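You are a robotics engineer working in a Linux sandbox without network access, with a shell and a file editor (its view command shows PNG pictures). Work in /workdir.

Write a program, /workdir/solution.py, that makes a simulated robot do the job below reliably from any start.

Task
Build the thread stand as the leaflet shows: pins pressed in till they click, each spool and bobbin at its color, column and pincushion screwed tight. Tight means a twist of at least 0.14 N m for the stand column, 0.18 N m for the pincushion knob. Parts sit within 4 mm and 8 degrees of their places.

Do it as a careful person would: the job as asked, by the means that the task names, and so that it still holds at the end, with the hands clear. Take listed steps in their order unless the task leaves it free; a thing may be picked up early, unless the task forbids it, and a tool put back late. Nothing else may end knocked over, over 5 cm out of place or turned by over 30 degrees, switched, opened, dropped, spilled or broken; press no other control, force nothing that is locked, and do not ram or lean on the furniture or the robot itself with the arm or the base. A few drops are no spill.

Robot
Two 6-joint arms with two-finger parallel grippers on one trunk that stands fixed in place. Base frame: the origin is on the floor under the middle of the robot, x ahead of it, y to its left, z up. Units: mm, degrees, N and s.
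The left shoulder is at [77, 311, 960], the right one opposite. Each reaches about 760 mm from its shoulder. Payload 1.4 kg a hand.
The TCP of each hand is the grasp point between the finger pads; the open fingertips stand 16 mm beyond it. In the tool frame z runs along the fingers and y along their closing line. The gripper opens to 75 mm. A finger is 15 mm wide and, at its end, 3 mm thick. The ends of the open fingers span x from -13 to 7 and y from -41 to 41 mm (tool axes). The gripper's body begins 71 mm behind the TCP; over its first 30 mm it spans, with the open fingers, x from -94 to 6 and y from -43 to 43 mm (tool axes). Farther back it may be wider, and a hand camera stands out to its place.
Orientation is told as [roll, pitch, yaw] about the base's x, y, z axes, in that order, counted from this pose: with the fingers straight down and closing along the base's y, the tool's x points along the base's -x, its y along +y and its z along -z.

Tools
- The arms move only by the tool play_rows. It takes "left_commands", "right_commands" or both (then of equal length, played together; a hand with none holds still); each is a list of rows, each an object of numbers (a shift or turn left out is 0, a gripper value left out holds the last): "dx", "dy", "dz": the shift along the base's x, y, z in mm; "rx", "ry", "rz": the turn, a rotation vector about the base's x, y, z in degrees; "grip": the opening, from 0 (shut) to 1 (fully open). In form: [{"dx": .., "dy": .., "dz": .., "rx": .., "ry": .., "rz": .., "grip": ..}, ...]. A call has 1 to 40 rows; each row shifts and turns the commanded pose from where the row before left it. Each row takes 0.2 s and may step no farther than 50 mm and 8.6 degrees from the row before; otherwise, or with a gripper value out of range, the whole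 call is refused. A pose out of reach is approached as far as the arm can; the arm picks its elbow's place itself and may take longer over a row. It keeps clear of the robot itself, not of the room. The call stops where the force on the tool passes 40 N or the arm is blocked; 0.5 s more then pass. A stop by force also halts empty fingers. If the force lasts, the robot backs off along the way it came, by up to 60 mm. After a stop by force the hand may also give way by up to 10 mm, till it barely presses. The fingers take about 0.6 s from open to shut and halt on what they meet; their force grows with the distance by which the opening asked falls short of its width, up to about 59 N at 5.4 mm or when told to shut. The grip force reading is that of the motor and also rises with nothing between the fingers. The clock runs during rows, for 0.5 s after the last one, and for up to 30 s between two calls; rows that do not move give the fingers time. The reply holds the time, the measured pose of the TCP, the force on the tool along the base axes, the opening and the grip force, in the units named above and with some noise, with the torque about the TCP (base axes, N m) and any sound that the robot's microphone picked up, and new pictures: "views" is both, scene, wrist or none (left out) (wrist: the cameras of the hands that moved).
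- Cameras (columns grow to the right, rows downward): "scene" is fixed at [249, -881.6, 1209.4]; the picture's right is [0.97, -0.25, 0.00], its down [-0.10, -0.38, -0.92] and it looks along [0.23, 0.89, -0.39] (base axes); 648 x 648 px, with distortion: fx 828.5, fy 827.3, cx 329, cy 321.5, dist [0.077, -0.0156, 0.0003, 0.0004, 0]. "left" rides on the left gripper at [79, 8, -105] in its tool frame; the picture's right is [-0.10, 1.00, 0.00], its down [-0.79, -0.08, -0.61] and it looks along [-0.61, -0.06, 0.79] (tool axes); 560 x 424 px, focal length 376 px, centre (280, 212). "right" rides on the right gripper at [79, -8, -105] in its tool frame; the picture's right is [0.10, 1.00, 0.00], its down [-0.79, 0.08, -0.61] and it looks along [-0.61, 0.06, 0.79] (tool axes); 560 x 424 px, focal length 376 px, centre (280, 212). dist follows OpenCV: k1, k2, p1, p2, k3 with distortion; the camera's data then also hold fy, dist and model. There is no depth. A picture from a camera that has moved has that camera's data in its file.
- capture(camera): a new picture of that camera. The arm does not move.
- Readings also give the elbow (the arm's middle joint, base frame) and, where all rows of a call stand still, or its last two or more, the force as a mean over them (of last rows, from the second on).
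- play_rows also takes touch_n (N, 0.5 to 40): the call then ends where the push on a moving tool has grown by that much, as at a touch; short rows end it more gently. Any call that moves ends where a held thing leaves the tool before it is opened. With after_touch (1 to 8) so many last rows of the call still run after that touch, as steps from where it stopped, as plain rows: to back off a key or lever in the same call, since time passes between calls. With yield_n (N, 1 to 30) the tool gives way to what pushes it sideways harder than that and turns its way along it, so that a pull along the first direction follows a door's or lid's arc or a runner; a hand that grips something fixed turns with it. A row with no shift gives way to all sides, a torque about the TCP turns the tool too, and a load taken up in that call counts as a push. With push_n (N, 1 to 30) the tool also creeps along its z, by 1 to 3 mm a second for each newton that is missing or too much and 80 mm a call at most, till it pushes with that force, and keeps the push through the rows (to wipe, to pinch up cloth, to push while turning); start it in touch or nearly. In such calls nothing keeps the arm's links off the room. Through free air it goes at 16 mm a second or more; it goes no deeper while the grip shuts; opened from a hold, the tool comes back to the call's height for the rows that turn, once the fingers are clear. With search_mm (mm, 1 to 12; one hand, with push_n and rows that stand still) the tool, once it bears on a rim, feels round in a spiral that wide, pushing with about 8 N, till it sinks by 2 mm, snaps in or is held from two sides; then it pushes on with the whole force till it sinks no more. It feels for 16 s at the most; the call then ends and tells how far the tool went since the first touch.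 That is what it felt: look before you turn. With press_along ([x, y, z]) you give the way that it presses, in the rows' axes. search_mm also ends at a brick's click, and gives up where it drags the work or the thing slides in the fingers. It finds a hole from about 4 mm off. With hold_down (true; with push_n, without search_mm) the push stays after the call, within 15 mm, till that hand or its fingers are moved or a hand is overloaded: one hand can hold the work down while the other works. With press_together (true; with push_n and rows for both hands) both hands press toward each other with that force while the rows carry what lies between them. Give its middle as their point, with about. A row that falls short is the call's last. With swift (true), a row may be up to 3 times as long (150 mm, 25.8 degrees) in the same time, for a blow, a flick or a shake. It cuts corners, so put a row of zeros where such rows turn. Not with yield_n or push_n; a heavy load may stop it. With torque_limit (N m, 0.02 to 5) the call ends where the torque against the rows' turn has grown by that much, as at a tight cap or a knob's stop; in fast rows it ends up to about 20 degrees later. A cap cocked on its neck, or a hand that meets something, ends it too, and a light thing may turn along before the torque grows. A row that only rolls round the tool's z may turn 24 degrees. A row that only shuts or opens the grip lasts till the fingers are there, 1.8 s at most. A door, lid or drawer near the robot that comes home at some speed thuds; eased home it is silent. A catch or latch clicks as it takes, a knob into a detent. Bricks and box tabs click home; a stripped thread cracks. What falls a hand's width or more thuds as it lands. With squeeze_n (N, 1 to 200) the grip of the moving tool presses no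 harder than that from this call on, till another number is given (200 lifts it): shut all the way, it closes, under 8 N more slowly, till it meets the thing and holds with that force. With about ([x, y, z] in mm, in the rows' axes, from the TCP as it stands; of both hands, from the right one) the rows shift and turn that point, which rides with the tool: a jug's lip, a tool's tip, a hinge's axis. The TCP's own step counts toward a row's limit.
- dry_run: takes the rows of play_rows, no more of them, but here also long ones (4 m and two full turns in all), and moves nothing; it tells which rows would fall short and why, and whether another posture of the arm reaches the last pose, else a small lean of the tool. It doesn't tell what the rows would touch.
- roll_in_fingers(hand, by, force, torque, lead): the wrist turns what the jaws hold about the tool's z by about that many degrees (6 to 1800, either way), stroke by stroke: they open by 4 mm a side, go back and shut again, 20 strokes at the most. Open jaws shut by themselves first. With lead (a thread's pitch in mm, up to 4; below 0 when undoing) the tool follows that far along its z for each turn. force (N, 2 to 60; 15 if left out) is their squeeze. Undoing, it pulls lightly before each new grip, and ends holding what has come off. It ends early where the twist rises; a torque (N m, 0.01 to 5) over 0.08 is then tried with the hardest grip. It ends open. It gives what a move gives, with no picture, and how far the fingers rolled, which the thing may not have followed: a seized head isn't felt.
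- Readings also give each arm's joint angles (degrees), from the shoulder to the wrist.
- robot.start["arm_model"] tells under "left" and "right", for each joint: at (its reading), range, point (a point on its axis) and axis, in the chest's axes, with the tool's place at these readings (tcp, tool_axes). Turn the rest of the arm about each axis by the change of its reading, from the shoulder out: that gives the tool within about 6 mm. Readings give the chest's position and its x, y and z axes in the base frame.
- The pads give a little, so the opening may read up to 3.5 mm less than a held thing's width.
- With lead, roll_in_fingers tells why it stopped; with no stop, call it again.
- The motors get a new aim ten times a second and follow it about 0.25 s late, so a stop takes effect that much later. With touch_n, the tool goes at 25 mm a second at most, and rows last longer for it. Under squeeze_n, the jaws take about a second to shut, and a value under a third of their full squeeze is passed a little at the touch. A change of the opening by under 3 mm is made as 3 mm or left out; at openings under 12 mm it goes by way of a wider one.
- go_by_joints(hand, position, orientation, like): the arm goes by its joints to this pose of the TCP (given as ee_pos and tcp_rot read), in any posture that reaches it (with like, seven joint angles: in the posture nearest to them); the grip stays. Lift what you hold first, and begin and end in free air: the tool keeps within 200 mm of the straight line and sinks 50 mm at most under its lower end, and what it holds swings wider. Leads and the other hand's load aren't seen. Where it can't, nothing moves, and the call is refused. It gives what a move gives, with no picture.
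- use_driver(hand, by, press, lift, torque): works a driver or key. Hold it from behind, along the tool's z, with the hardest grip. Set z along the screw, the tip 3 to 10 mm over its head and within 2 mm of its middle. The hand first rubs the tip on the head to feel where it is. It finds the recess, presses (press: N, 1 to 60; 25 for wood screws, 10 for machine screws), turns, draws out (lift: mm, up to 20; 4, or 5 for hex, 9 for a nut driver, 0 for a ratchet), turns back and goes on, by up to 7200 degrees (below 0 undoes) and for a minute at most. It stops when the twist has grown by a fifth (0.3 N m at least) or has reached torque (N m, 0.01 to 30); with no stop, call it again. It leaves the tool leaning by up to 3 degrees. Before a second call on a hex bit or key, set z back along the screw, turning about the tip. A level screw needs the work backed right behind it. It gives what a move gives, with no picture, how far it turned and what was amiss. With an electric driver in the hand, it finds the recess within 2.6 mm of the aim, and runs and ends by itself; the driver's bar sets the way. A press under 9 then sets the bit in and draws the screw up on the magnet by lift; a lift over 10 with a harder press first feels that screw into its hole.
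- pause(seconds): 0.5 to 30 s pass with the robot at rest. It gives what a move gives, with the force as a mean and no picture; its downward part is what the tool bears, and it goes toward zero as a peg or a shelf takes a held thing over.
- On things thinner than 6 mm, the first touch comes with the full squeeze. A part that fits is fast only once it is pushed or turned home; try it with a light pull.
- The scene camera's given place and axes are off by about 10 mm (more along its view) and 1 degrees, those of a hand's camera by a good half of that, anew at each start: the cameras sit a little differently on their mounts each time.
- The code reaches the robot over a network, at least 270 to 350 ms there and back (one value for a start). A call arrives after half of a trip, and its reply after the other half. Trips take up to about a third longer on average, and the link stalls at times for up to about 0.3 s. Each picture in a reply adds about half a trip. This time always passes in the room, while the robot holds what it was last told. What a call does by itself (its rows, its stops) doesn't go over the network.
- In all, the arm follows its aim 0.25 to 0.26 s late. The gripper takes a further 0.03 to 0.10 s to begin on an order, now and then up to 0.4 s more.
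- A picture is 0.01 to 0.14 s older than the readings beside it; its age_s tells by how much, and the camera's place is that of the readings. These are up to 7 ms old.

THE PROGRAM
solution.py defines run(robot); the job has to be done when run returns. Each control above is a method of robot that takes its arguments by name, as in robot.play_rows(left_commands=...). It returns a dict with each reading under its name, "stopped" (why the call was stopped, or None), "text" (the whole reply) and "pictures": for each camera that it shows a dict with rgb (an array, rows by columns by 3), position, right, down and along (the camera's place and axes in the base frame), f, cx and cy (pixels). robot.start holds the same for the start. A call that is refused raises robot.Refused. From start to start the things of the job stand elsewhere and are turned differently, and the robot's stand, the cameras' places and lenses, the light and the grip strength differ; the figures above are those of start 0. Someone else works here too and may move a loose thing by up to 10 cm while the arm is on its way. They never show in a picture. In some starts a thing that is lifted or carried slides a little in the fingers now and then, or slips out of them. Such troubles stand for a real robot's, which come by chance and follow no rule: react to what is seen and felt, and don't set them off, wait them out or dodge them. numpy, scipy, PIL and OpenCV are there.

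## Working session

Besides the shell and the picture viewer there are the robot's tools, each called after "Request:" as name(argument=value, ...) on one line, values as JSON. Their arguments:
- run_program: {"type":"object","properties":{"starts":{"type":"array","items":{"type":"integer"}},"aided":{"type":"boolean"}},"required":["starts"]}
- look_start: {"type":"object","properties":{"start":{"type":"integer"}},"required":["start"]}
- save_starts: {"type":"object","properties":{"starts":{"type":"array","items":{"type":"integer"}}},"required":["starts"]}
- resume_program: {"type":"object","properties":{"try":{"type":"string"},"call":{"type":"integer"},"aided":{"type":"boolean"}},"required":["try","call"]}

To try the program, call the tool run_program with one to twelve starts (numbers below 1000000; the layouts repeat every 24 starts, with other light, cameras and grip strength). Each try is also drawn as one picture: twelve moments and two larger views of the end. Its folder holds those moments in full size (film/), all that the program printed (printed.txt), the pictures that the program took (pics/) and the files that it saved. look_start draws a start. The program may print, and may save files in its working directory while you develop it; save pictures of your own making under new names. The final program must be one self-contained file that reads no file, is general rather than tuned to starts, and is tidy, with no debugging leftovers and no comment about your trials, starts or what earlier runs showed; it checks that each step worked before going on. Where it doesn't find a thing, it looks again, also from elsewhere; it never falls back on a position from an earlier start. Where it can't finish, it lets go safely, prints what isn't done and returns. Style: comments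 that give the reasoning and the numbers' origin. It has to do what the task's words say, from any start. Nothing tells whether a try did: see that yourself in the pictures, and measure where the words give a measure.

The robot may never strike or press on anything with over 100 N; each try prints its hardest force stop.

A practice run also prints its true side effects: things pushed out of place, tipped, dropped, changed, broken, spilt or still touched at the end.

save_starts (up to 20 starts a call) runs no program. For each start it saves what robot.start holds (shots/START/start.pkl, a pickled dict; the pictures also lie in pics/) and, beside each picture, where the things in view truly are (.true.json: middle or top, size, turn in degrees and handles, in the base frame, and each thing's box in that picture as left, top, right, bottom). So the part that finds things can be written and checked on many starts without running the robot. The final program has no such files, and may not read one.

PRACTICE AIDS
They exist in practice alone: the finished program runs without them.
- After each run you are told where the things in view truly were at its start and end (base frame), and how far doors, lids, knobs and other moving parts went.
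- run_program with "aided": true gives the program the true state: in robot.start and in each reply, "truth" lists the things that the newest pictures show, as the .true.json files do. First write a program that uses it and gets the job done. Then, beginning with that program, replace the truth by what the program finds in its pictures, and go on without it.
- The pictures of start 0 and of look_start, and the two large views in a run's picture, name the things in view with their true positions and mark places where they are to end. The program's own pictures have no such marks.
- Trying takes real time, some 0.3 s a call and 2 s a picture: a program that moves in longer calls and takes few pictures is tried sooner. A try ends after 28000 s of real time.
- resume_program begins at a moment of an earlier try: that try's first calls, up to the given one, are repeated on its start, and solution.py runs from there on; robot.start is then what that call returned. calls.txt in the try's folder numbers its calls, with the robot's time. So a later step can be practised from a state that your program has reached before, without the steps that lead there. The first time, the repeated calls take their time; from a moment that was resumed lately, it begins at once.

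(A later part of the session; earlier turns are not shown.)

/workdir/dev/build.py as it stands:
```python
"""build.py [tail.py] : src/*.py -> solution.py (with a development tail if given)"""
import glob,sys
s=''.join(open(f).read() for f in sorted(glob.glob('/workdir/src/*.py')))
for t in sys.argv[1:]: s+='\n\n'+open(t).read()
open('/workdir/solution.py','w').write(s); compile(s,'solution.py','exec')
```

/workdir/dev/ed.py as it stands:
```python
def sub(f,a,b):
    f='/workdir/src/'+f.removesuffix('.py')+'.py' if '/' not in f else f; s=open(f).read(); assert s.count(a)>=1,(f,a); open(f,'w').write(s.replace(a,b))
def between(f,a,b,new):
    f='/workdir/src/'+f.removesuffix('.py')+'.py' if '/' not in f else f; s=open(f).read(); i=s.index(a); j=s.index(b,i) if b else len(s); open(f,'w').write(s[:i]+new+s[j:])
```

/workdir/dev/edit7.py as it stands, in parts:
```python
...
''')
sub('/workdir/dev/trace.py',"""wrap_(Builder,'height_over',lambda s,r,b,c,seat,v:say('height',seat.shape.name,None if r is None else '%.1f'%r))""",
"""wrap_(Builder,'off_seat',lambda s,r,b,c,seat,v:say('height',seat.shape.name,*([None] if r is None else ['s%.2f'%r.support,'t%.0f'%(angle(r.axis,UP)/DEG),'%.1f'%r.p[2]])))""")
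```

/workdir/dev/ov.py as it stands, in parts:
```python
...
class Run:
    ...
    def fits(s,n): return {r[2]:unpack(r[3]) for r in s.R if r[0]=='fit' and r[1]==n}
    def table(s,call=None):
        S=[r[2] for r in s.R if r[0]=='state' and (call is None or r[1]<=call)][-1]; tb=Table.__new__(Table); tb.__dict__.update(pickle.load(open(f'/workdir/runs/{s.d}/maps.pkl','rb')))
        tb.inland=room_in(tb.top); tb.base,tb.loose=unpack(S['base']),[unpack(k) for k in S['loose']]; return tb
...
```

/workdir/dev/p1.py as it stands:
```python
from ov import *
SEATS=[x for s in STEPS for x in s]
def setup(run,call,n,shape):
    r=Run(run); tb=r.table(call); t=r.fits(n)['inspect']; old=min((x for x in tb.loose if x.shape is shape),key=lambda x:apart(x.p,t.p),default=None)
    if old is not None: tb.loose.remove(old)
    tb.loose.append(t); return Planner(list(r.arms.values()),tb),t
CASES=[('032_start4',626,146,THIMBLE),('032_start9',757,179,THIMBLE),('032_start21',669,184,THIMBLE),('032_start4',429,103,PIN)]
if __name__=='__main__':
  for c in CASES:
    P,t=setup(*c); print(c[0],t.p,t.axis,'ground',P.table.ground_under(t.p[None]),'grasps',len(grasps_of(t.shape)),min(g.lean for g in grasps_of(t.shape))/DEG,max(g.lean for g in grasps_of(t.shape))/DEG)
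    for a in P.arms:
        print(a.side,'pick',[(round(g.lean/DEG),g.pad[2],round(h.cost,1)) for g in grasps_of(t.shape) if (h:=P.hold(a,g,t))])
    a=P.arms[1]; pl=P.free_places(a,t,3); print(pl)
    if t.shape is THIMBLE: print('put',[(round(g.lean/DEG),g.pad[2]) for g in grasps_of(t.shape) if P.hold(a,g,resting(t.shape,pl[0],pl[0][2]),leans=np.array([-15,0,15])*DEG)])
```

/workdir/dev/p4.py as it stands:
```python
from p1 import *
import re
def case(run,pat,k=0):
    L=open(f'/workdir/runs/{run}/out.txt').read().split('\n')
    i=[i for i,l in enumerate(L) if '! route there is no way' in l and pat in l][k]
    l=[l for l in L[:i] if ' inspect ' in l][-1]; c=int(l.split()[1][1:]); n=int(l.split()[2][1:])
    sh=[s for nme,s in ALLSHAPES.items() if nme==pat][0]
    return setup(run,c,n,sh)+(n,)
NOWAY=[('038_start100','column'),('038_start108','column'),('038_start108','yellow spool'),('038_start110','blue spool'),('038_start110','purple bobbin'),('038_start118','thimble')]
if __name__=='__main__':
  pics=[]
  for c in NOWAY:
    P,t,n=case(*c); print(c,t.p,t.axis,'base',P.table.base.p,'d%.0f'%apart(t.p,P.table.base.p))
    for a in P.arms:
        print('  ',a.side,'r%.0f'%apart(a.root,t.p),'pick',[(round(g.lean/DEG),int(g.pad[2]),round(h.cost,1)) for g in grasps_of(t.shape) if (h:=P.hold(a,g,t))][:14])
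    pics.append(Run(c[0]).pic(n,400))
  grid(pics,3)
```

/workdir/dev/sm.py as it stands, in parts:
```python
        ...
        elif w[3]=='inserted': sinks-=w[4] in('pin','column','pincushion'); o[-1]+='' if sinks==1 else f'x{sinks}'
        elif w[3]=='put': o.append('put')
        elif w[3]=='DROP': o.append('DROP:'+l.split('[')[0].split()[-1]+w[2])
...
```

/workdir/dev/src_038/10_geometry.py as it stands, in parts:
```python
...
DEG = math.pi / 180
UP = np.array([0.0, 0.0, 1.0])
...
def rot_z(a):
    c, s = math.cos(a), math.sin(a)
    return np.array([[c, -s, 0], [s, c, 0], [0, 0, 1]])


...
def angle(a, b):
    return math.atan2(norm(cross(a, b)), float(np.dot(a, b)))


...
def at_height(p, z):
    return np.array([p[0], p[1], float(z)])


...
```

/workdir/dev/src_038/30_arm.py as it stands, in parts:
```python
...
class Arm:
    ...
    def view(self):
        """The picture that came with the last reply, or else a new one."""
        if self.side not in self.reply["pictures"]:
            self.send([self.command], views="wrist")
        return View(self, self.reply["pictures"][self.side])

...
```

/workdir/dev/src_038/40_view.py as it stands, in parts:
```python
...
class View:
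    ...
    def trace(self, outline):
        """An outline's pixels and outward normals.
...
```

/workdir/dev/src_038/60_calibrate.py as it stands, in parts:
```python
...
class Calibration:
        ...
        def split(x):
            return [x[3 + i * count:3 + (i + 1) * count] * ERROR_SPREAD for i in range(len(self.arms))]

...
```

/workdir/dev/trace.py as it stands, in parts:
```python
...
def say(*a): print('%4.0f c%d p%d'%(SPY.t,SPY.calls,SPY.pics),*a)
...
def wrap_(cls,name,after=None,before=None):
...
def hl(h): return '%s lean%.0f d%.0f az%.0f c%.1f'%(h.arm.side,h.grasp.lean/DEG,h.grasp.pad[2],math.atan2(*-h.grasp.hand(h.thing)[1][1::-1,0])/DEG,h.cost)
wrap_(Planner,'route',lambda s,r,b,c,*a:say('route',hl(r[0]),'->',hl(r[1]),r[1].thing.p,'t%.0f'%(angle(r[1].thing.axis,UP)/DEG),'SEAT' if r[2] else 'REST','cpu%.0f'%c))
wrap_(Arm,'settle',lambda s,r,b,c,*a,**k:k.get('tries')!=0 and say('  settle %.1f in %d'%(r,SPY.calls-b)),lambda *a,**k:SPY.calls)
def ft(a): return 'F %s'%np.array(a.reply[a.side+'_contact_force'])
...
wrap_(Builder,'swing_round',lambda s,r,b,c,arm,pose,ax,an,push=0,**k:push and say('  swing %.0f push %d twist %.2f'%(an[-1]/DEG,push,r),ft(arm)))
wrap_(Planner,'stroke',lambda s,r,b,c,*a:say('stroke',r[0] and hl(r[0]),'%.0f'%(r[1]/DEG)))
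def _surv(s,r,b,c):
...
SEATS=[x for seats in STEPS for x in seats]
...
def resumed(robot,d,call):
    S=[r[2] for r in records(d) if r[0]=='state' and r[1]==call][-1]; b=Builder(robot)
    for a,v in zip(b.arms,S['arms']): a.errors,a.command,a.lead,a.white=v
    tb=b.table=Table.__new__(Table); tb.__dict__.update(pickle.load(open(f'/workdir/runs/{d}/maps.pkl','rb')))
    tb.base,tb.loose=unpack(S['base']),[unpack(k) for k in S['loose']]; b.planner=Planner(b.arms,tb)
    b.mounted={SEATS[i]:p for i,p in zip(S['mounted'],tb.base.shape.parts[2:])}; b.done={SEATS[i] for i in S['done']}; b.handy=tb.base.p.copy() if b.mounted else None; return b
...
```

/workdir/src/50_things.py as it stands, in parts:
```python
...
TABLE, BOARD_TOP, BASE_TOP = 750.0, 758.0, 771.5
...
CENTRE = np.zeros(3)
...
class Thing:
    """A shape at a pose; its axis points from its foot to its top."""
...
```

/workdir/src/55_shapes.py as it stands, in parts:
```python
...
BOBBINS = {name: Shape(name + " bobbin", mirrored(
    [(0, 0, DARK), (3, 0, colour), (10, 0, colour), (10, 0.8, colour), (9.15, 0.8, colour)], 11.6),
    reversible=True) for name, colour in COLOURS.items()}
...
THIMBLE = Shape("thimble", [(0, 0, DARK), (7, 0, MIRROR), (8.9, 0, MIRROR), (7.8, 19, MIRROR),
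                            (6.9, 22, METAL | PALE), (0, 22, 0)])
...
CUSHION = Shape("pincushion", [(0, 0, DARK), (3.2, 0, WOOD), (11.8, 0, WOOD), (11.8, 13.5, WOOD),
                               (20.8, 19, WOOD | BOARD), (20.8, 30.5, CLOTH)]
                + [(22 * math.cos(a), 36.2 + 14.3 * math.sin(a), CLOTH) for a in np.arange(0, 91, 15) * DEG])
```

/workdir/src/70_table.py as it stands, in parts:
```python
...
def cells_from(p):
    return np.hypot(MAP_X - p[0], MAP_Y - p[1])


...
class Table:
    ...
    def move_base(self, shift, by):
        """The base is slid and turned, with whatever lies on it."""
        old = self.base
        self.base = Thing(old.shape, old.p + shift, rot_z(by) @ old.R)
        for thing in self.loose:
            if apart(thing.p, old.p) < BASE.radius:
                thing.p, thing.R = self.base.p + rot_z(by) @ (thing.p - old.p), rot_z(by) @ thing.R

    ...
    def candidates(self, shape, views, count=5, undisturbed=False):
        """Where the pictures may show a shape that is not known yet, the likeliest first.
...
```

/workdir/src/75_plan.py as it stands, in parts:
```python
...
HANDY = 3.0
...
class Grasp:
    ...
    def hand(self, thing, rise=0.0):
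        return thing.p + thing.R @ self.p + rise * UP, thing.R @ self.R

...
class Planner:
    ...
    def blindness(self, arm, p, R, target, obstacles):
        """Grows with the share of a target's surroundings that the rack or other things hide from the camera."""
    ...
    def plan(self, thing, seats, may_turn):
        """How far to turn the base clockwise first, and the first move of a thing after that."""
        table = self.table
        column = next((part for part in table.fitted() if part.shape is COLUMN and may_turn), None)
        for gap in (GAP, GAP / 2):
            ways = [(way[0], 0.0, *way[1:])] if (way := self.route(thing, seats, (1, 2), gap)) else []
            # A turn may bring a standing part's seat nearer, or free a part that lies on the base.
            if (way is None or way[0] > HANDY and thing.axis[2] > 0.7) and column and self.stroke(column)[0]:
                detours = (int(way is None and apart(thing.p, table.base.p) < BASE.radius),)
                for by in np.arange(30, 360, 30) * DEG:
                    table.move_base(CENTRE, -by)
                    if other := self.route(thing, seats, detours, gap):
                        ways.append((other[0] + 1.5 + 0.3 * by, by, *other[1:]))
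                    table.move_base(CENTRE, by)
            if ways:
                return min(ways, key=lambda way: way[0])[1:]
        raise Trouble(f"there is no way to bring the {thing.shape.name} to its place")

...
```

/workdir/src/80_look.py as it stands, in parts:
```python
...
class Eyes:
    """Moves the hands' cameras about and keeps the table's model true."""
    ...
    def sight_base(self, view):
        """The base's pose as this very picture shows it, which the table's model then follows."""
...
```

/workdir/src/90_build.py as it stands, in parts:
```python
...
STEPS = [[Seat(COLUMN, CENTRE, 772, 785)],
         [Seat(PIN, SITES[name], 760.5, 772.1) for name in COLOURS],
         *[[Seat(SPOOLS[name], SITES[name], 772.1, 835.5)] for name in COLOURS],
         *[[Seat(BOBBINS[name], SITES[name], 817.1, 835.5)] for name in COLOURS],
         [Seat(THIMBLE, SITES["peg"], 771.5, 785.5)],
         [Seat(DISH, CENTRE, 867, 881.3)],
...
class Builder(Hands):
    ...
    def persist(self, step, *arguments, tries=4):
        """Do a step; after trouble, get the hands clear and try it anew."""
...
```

```bash
cd /workdir/dev; python - <<'E'
from ed import *
f='/workdir/dev/trace.py'
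between(f,"wrap_(Planner,'route'","wrap_(Arm,'settle'","""wrap_(Planner,'plan',lambda s,r,b,c,*a:say('route','TURN%.0f'%(r[0]/DEG) if r[0] else '',hl(r[1]),'->',hl(r[2]),r[2].thing.p,'t%.0f'%(angle(r[2].thing.axis,UP)/DEG),'SEAT' if r[3] else 'REST','gap',r[1].grasp.gap,'cpu%.0f'%c))
wrap_(Builder,'turn_base',lambda s,r,b,c,by:say('turned %.0f'%(by/DEG)))
""")
sub(f,"wrap_(Planner,'stroke',lambda s,r,b,c,*a:say(","wrap_(Planner,'stroke',lambda s,r,b,c,*a:sys._getframe(2).f_code.co_name!='plan' and say(")
sub('/workdir/dev/sm.py',"        elif w[3]=='put'","        elif w[3]=='turned': o.append('turn'+w[4])\n        elif w[3]=='put'")
E
cat > t17.py <<'E'
from p4 import *
def eyes(r,call):
    e=Eyes.__new__(Eyes); e.table=r.table(call); e.arms=list(r.arms.values()); return e
r=Run('038_start110'); 
for start,ns in ((231,(232,233,234)),(224,(225,226)),(233,(234,235))):
    e=eyes(r,840); b=r.fits(start).get('base') or r.fits(start-1)['base']; b2=r.fits(ns[0])['base']
    e.table.base=Thing(b2.shape,at_height(b.p,761.5),rot_z(math.atan2(*b.R[1::-1,0])))
    for n in ns:
        y0=math.atan2(*e.table.base.R[1::-1,0]); t0=time.process_time()
        try: s=e.sight_base(r.view(n)); print(n,'yaw %.0f -> %.0f s%.2f e%.0f %.2fs'%(y0/DEG,math.atan2(*s.R[1::-1,0])/DEG,s.support,s.evidence,time.process_time()-t0))
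        except Trouble as x: print(n,x)
def finds(run,call,ns,shape):
    r=Run(run); tb=r.table(call); tb.loose=[t for t in tb.loose if t.shape is not shape]; V=[r.view(n) for n in ns]; t0=time.process_time()
    C=tb.candidates(shape,V); print(run,shape.name,[(t.p.round(),round(angle(t.axis,UP)/DEG),round(t.support,2),round(t.evidence)) for t in C],'%.0fs'%(time.process_time()-t0))
    print('   true',{(t['name'],tuple(t['centre']),t['tilt']) for v in V for t in v.truth if shape.name.split()[-1] in t['name'] and (shape is CUSHION or 'blue' in str(t))})
    if C:
        tb.loose.append(C[0]); P=Planner(list(r.arms.values()),tb); t0=time.process_time()
        try: by,pick,put,seat=P.plan(C[0],[x for x in SEATS if x.shape is shape],True); print('   plan',by/DEG,pick.grasp.lean/DEG,pick.grasp.gap,pick.cost,put.cost,bool(seat),'%.0fs'%(time.process_time()-t0))
        except Trouble as x: print('  ',x)
def callof(run,p): return int([l for l in open(f'/workdir/runs/{run}/out.txt') if f' p{p} =====' in l][-1].split()[1][1:])
for run,p,sh in (('038_start98',224,CUSHION),('038_start110',492,CUSHION),('038_start100',247,BOBBINS['blue'])):
    finds(run,callof(run,p),range(p+3,p+7),sh)
E
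cat > t18.py <<'E'
from p4 import *
for c in NOWAY[:5]:
    P,t,n=case(*c); t0=time.process_time(); P.table.bare|=(cells_from(Run(c[0]).table(1).base.p if 0 else [r[2] for r in Run(c[0]).R if r[0]=='state'][0]['base'][1])<107)&P.table.top&(P.table.level==TABLE)
    try: by,pick,put,seat=P.plan(t,[x for x in SEATS if x.shape is t.shape],True); print(c,'plan',by/DEG,pick.grasp.lean/DEG,pick.grasp.gap,pick.cost,put.cost,bool(seat),'%.0fs'%(time.process_time()-t0),flush=True)
    except Trouble as x: print(c,x,'%.0fs'%(time.process_time()-t0),flush=True)
P,t=setup('038_start110',1483,453,THIMBLE)
for k in range(3):
    by,pick,put,seat=P.plan(t,[x for x in SEATS if x.shape is t.shape],False); p,R=pick.grasp.hand(pick.thing); P.failed.append((p,R))
    print('thimble',pick.grasp.lean/DEG,math.atan2(*-R[1::-1,0])/DEG,pick.cost,put.cost,bool(seat),P.blindness(pick.arm,p,R,t.p,[]),flush=True)
E
(OMP_NUM_THREADS=1 timeout 280 python t17.py > /tmp/a.txt 2>&1 & OMP_NUM_THREADS=1 timeout 280 python t18.py > /tmp/b.txt 2>&1; wait); cat /tmp/a.txt /tmp/b.txt; cat y2.py; grep -m2 '===== pin' ../runs/038_start118/out.txt
```

```text
232 the base is not where it was
233 yaw 92 -> 92 s0.73 e225 0.13s
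234 yaw 92 -> 92 s0.75 e292 0.13s
225 yaw 86 -> 86 s0.58 e47 0.12s
226 yaw 86 -> 86 s0.65 e134 0.11s
234 yaw -148 -> 92 s0.75 e291 0.15s
235 yaw 92 -> 92 s0.75 e269 0.12s
038_start98 pincushion [(array([387., 104., 895.]), 65, np.float64(0.6), 255), (array([ 373., -151.,  776.]), 68, np.float64(0.46), 9)] 9s
   true set()
   plan 0.0 66.0 7.0 0.7683035847093308 0.6924537702094916 False 1s
038_start110 pincushion [(array([413.,  81., 893.]), 69, np.float64(0.64), 42)] 2s
   true set()
   plan 0.0 6.0 7.0 1.7943173300618633 3.271460190798909e-05 False 2s
038_start100 blue bobbin [(array([ 403., -210.,  768.]), 2, np.float64(0.74), 53), (array([713.,  29., 756.]), 5, np.float64(0.36), 16), (array([732.,  39., 756.]), 12, np.float64(0.31), 14)] 3s
   true set()
   plan 0.0 6.0 7.0 2.0388883776703155 1.814861657314693 True 1s
('038_start100', 'column') plan 0.0 108.0 7.0 0.09646198130810173 0.22940680782586187 False 3s
('038_start108', 'column') plan 0.0 -54.0 3.5 1.670030387379566 1.5605624864701684 False 3s
('038_start108', 'yellow spool') there is no way to bring the yellow spool to its place 1s
('038_start110', 'blue spool') plan 90.0 42.0 7.0 0.8439151982257364 1.681644508885303 True 49s
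('038_start110', 'purple bobbin') plan 59.99999999999999 -18.0 3.5 4.6205853520410285 0.2662762055233565 False 27s
thimble 36.0 -11.984660094670096 0.5236365115321627 2.043371254953854 False 1.0
thimble 36.0 11.750514175497177 2.4811378588686317 2.043371254953854 False 1.0
thimble 36.0 -11.984660094670096 3.5236365115321626 2.043371254953854 False 1.0
@dev
def run(robot):
    b=resumed(robot,'036_start68',409); b.table.rack=b.table.rack[:2]
    b.table.mislay(PIN,STEPS[1][4].on(b.table.base).p); onward(b,[STEPS[1]],tries=8)
 541 c201 p59 ===== pin
 603 c224 p67 ===== pin
```

```bash
cd /workdir; cat > dev/y2.py <<'E'
@dev
def run(robot):
    b=resumed(robot,'038_start118',201)
    for k in range(2): b.persist(b.advance,[x for x in STEPS[1] if x not in b.done],tries=2)
E
python dev/build.py dev/trace.py dev/y2.py
```

```text
(no output)
```

Request:
resume_program(try="038_start118", call=201, aided=true)

```text
start 118: the program ran to its end; ended at 800 s after 124 calls; force stops 0; side effects: none; picture: runs/039_start118/film.png
truly, at the start (base frame, mm): thread stand base middle [518.0, 125.0, 767.0], turned -8.0 degrees; embroidery spool middle [595.0, 435.0, 780.0], turned 165.0 degrees; bobbin middle [490.0, 352.0, 764.0], turned 71.0 degrees; embroidery spool middle [526.0, 300.0, 780.0], turned -38.0 degrees; bobbin middle [549.0, 445.0, 764.0], turned 147.0 degrees; embroidery spool middle [611.0, 286.0, 780.0], turned -159.0 degrees; bobbin middle [474.0, 524.0, 756.0], turned -107.0 degrees; embroidery spool middle [573.0, 509.0, 772.0], turned 33.0 degrees; bobbin middle [495.0, 397.0, 764.0], turned -109.0 degrees; embroidery spool middle [600.0, 340.0, 780.0], turned 90.0 degrees; bobbin middle [480.0, 280.0, 764.0], turned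 90.0 degrees; notions dish middle [471.0, -38.0, 765.0], turned -34.0 degrees; thimble middle [420.0, -240.0, 769.0], turned 93.0 degrees; spool pin middle [552.0, -65.0, 799.0], turned 93.0 degrees; spool pin middle [554.0, -102.0, 799.0], turned 93.0 degrees; spool pin middle [556.0, -139.0, 799.0], turned 93.0 degrees
truly, at the end (base frame, mm): thread stand base middle [473.0, 123.0, 767.0], turned -76.0 degrees; embroidery spool middle [595.0, 435.0, 780.0], turned 165.0 degrees; bobbin middle [490.0, 352.0, 764.0], turned 71.0 degrees; embroidery spool middle [526.0, 300.0, 780.0], turned -38.0 degrees; bobbin middle [549.0, 445.0, 764.0], turned 147.0 degrees; embroidery spool middle [611.0, 286.0, 780.0], turned -159.0 degrees; bobbin middle [474.0, 524.0, 756.0], turned -107.0 degrees; embroidery spool middle [573.0, 509.0, 772.0], turned 33.0 degrees; bobbin middle [495.0, 397.0, 764.0], turned -109.0 degrees; embroidery spool middle [600.0, 340.0, 780.0], turned 90.0 degrees; bobbin middle [480.0, 280.0, 764.0], turned 90.0 degrees; notions dish middle [471.0, -37.0, 765.0], turned -34.0 degrees; thimble middle [420.0, -240.0, 769.0], turned 92.0 degrees; spool pin middle [434.0, 164.0, 798.0], turned 60.0 degrees; spool pin middle [458.0, 69.0, 798.0], turned 123.0 degrees; spool pin middle [556.0, -139.0, 799.0], turned 92.0 degrees
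```

```bash
cd /workdir; grep -v 'held d\|settle\|refit' runs/039_start118/out.txt | awk '!/ base \[/ || !/yaw.0\./' | cut -c1-150 | head -70
```

```text
 541 c0 p0 ===== pin
 555 c3 p2 inspect pin [556.1 -72.8 799. ] -> pin [556.  -73.3 799.6] t0 s0.70 e113 cpu1
 555 c3 p2 route  right lean24 d0 az13 c0.8 -> right lean24 d0 az37 c0.7 [421.2 108.4 798. ] t0 SEAT gap 7.0 cpu3
 569 c9 p4   close 3.7 55.1
 589 c20 p6   sink 22.2: [ -2.1  -0.3 -14.7] in 5 F [-2.3 -1.9  6.3]
 590 c21 p7   depth 3.0 bel 768.4 true 772.0 t2
 590 c21 p7   bears pin 3.0
 624 c46 p9   sink 10.9: [ -0.5  -0.1 -10.3] in 4 F [-0.4 -0.5  0.6]
 626 c47 p10   depth 3.8 bel 768.1 true 771.0 t1
 627 c48 p10     push 3 [ 1.  -0.3  2.5] [ 0.1 -0.3 -0.3] F [3.2 3.2 3.9]
 628 c49 p10     push 6 [-0.4 -0.2  0.3] [ 0.1 -0.2 -0.3] F [1.2 0.  8.4]
 630 c50 p10     push 9 [-1.3 -0.  -1.9] [ 0.   0.  -0.2] F [-1.4 -1.4 11.5]
 631 c51 p10 heard snap
 631 c51 p10     push 12 [-1.8 -0.2 -6.9] [-0.   0.4 -0.3] F [ 0.3 -0.5 14.1]
 632 c52 p10     push 12 [ 0.8 -0.  -4.1] [ 0.2  0.1 -0.4] F [-1.1 -1.1  3.1]
 632 c52 p10 press True 5 F [-1.1 -1.1  3.1]
 632 c52 p10   lowered True 15.7 bel 756.3 true 760.0 t1
 632 c52 p10 inserted pin
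 637 c55 p11 height pin s0.73 t1 -0.6
 637 c55 p11 checked pin -0.6 looks 0
 641 c58 p12 ===== pin
 648 c60 p14 inspect pin [ 557.  -110.6  799.9] -> pin [ 557.1 -109.2  799.6] t0 s0.70 e113 cpu1
 648 c60 p14 route TURN60 right lean24 d0 az9 c0.3 -> right lean24 d0 az42 c0.4 [459.1  64.1 798. ] t0 SEAT gap 7.0 cpu30
 648 c60 p14 stroke left lean6 d0 az85 c-2.1 132
 695 c66 p15   close 22.6 55.1
 704 c70 p16   base [479.3 118.  761.6] d [ 2.1 -1.5  0.1] yaw+3.0 s0.70 e167
 704 c70 p16 turned 60
 718 c73 p18 inspect pin [ 557.1 -109.2  799.6] -> pin [ 558.4 -110.   799.6] t0 s0.76 e115 cpu1
 718 c73 p18 route  right lean24 d0 az9 c0.3 -> right lean24 d0 az42 c0.5 [463.  63. 798.] t0 SEAT gap 7.0 cpu2
 730 c78 p20   close 3.3 54.9
 745 c85 p22   sink 21.0: [ -2.1  -1.1 -12.8] in 4 F [-4.5 -3.2  4.9]
 746 c86 p23   depth 2.2 bel 768.9 true 772.0 t1
 746 c86 p23   bears pin 2.2
 788 c116 p26   sink 11.3: [ -1.3  -0.5 -10.3] in 8 F [-2.5 -1.6  5.7]
 790 c117 p27   depth 3.4 bel 767.7 true 767.0 t1
 791 c118 p27     push 3 [0.7 0.3 5.5] [ 0.  -0.2 -0.2] F [2.5 3.1 3.2]
 792 c119 p27     push 6 [-0.4  0.8  4.3] [-0.  -0.1  0.3] F [-0.1  0.1  9.6]
 794 c120 p27 heard snap
 794 c120 p27     push 9 [-0.8  1.  -1.1] [0.1 0.1 0.4] F [-0.5  0.4 12. ]
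 795 c121 p27     push 9 [1.  0.4 1.5] [ 0.3 -0.1  0.2] F [-3.6 -3.6  1.8]
 795 c121 p27 press True 4 F [-3.6 -3.6  1.8]
 795 c121 p27   lowered True 10.1 bel 761.0 true 760.0 t0
 795 c121 p27 inserted pin
 800 c124 p28 height pin s0.64 t1 5.5
 800 c124 p28 checked pin 5.5 looks 0
 800 c124 p28 END real 262 cpu 42
```

```bash
cd /workdir/dev; python - <<'E'
from ed import *
sub('75_plan','''                    table.move_base(CENTRE, by)
''','''                    table.move_base(CENTRE, by)
                    if other and ways[-1][0] < HANDY:
                        break
''')
E
timeout 200 python d8.py '[22]' 0; cd ..; python dev/build.py dev/trace.py; rm -rf dev/src_040; cp -r src dev/src_040; df -h . | tail -1
```

```text
22 53s [463 108] TURN30/132l TURN60/132l TURN60/132l TURN60/132l TURN90/132l TURN30/132l
/dev/vda        252G  5.6G   76G   7% /
```

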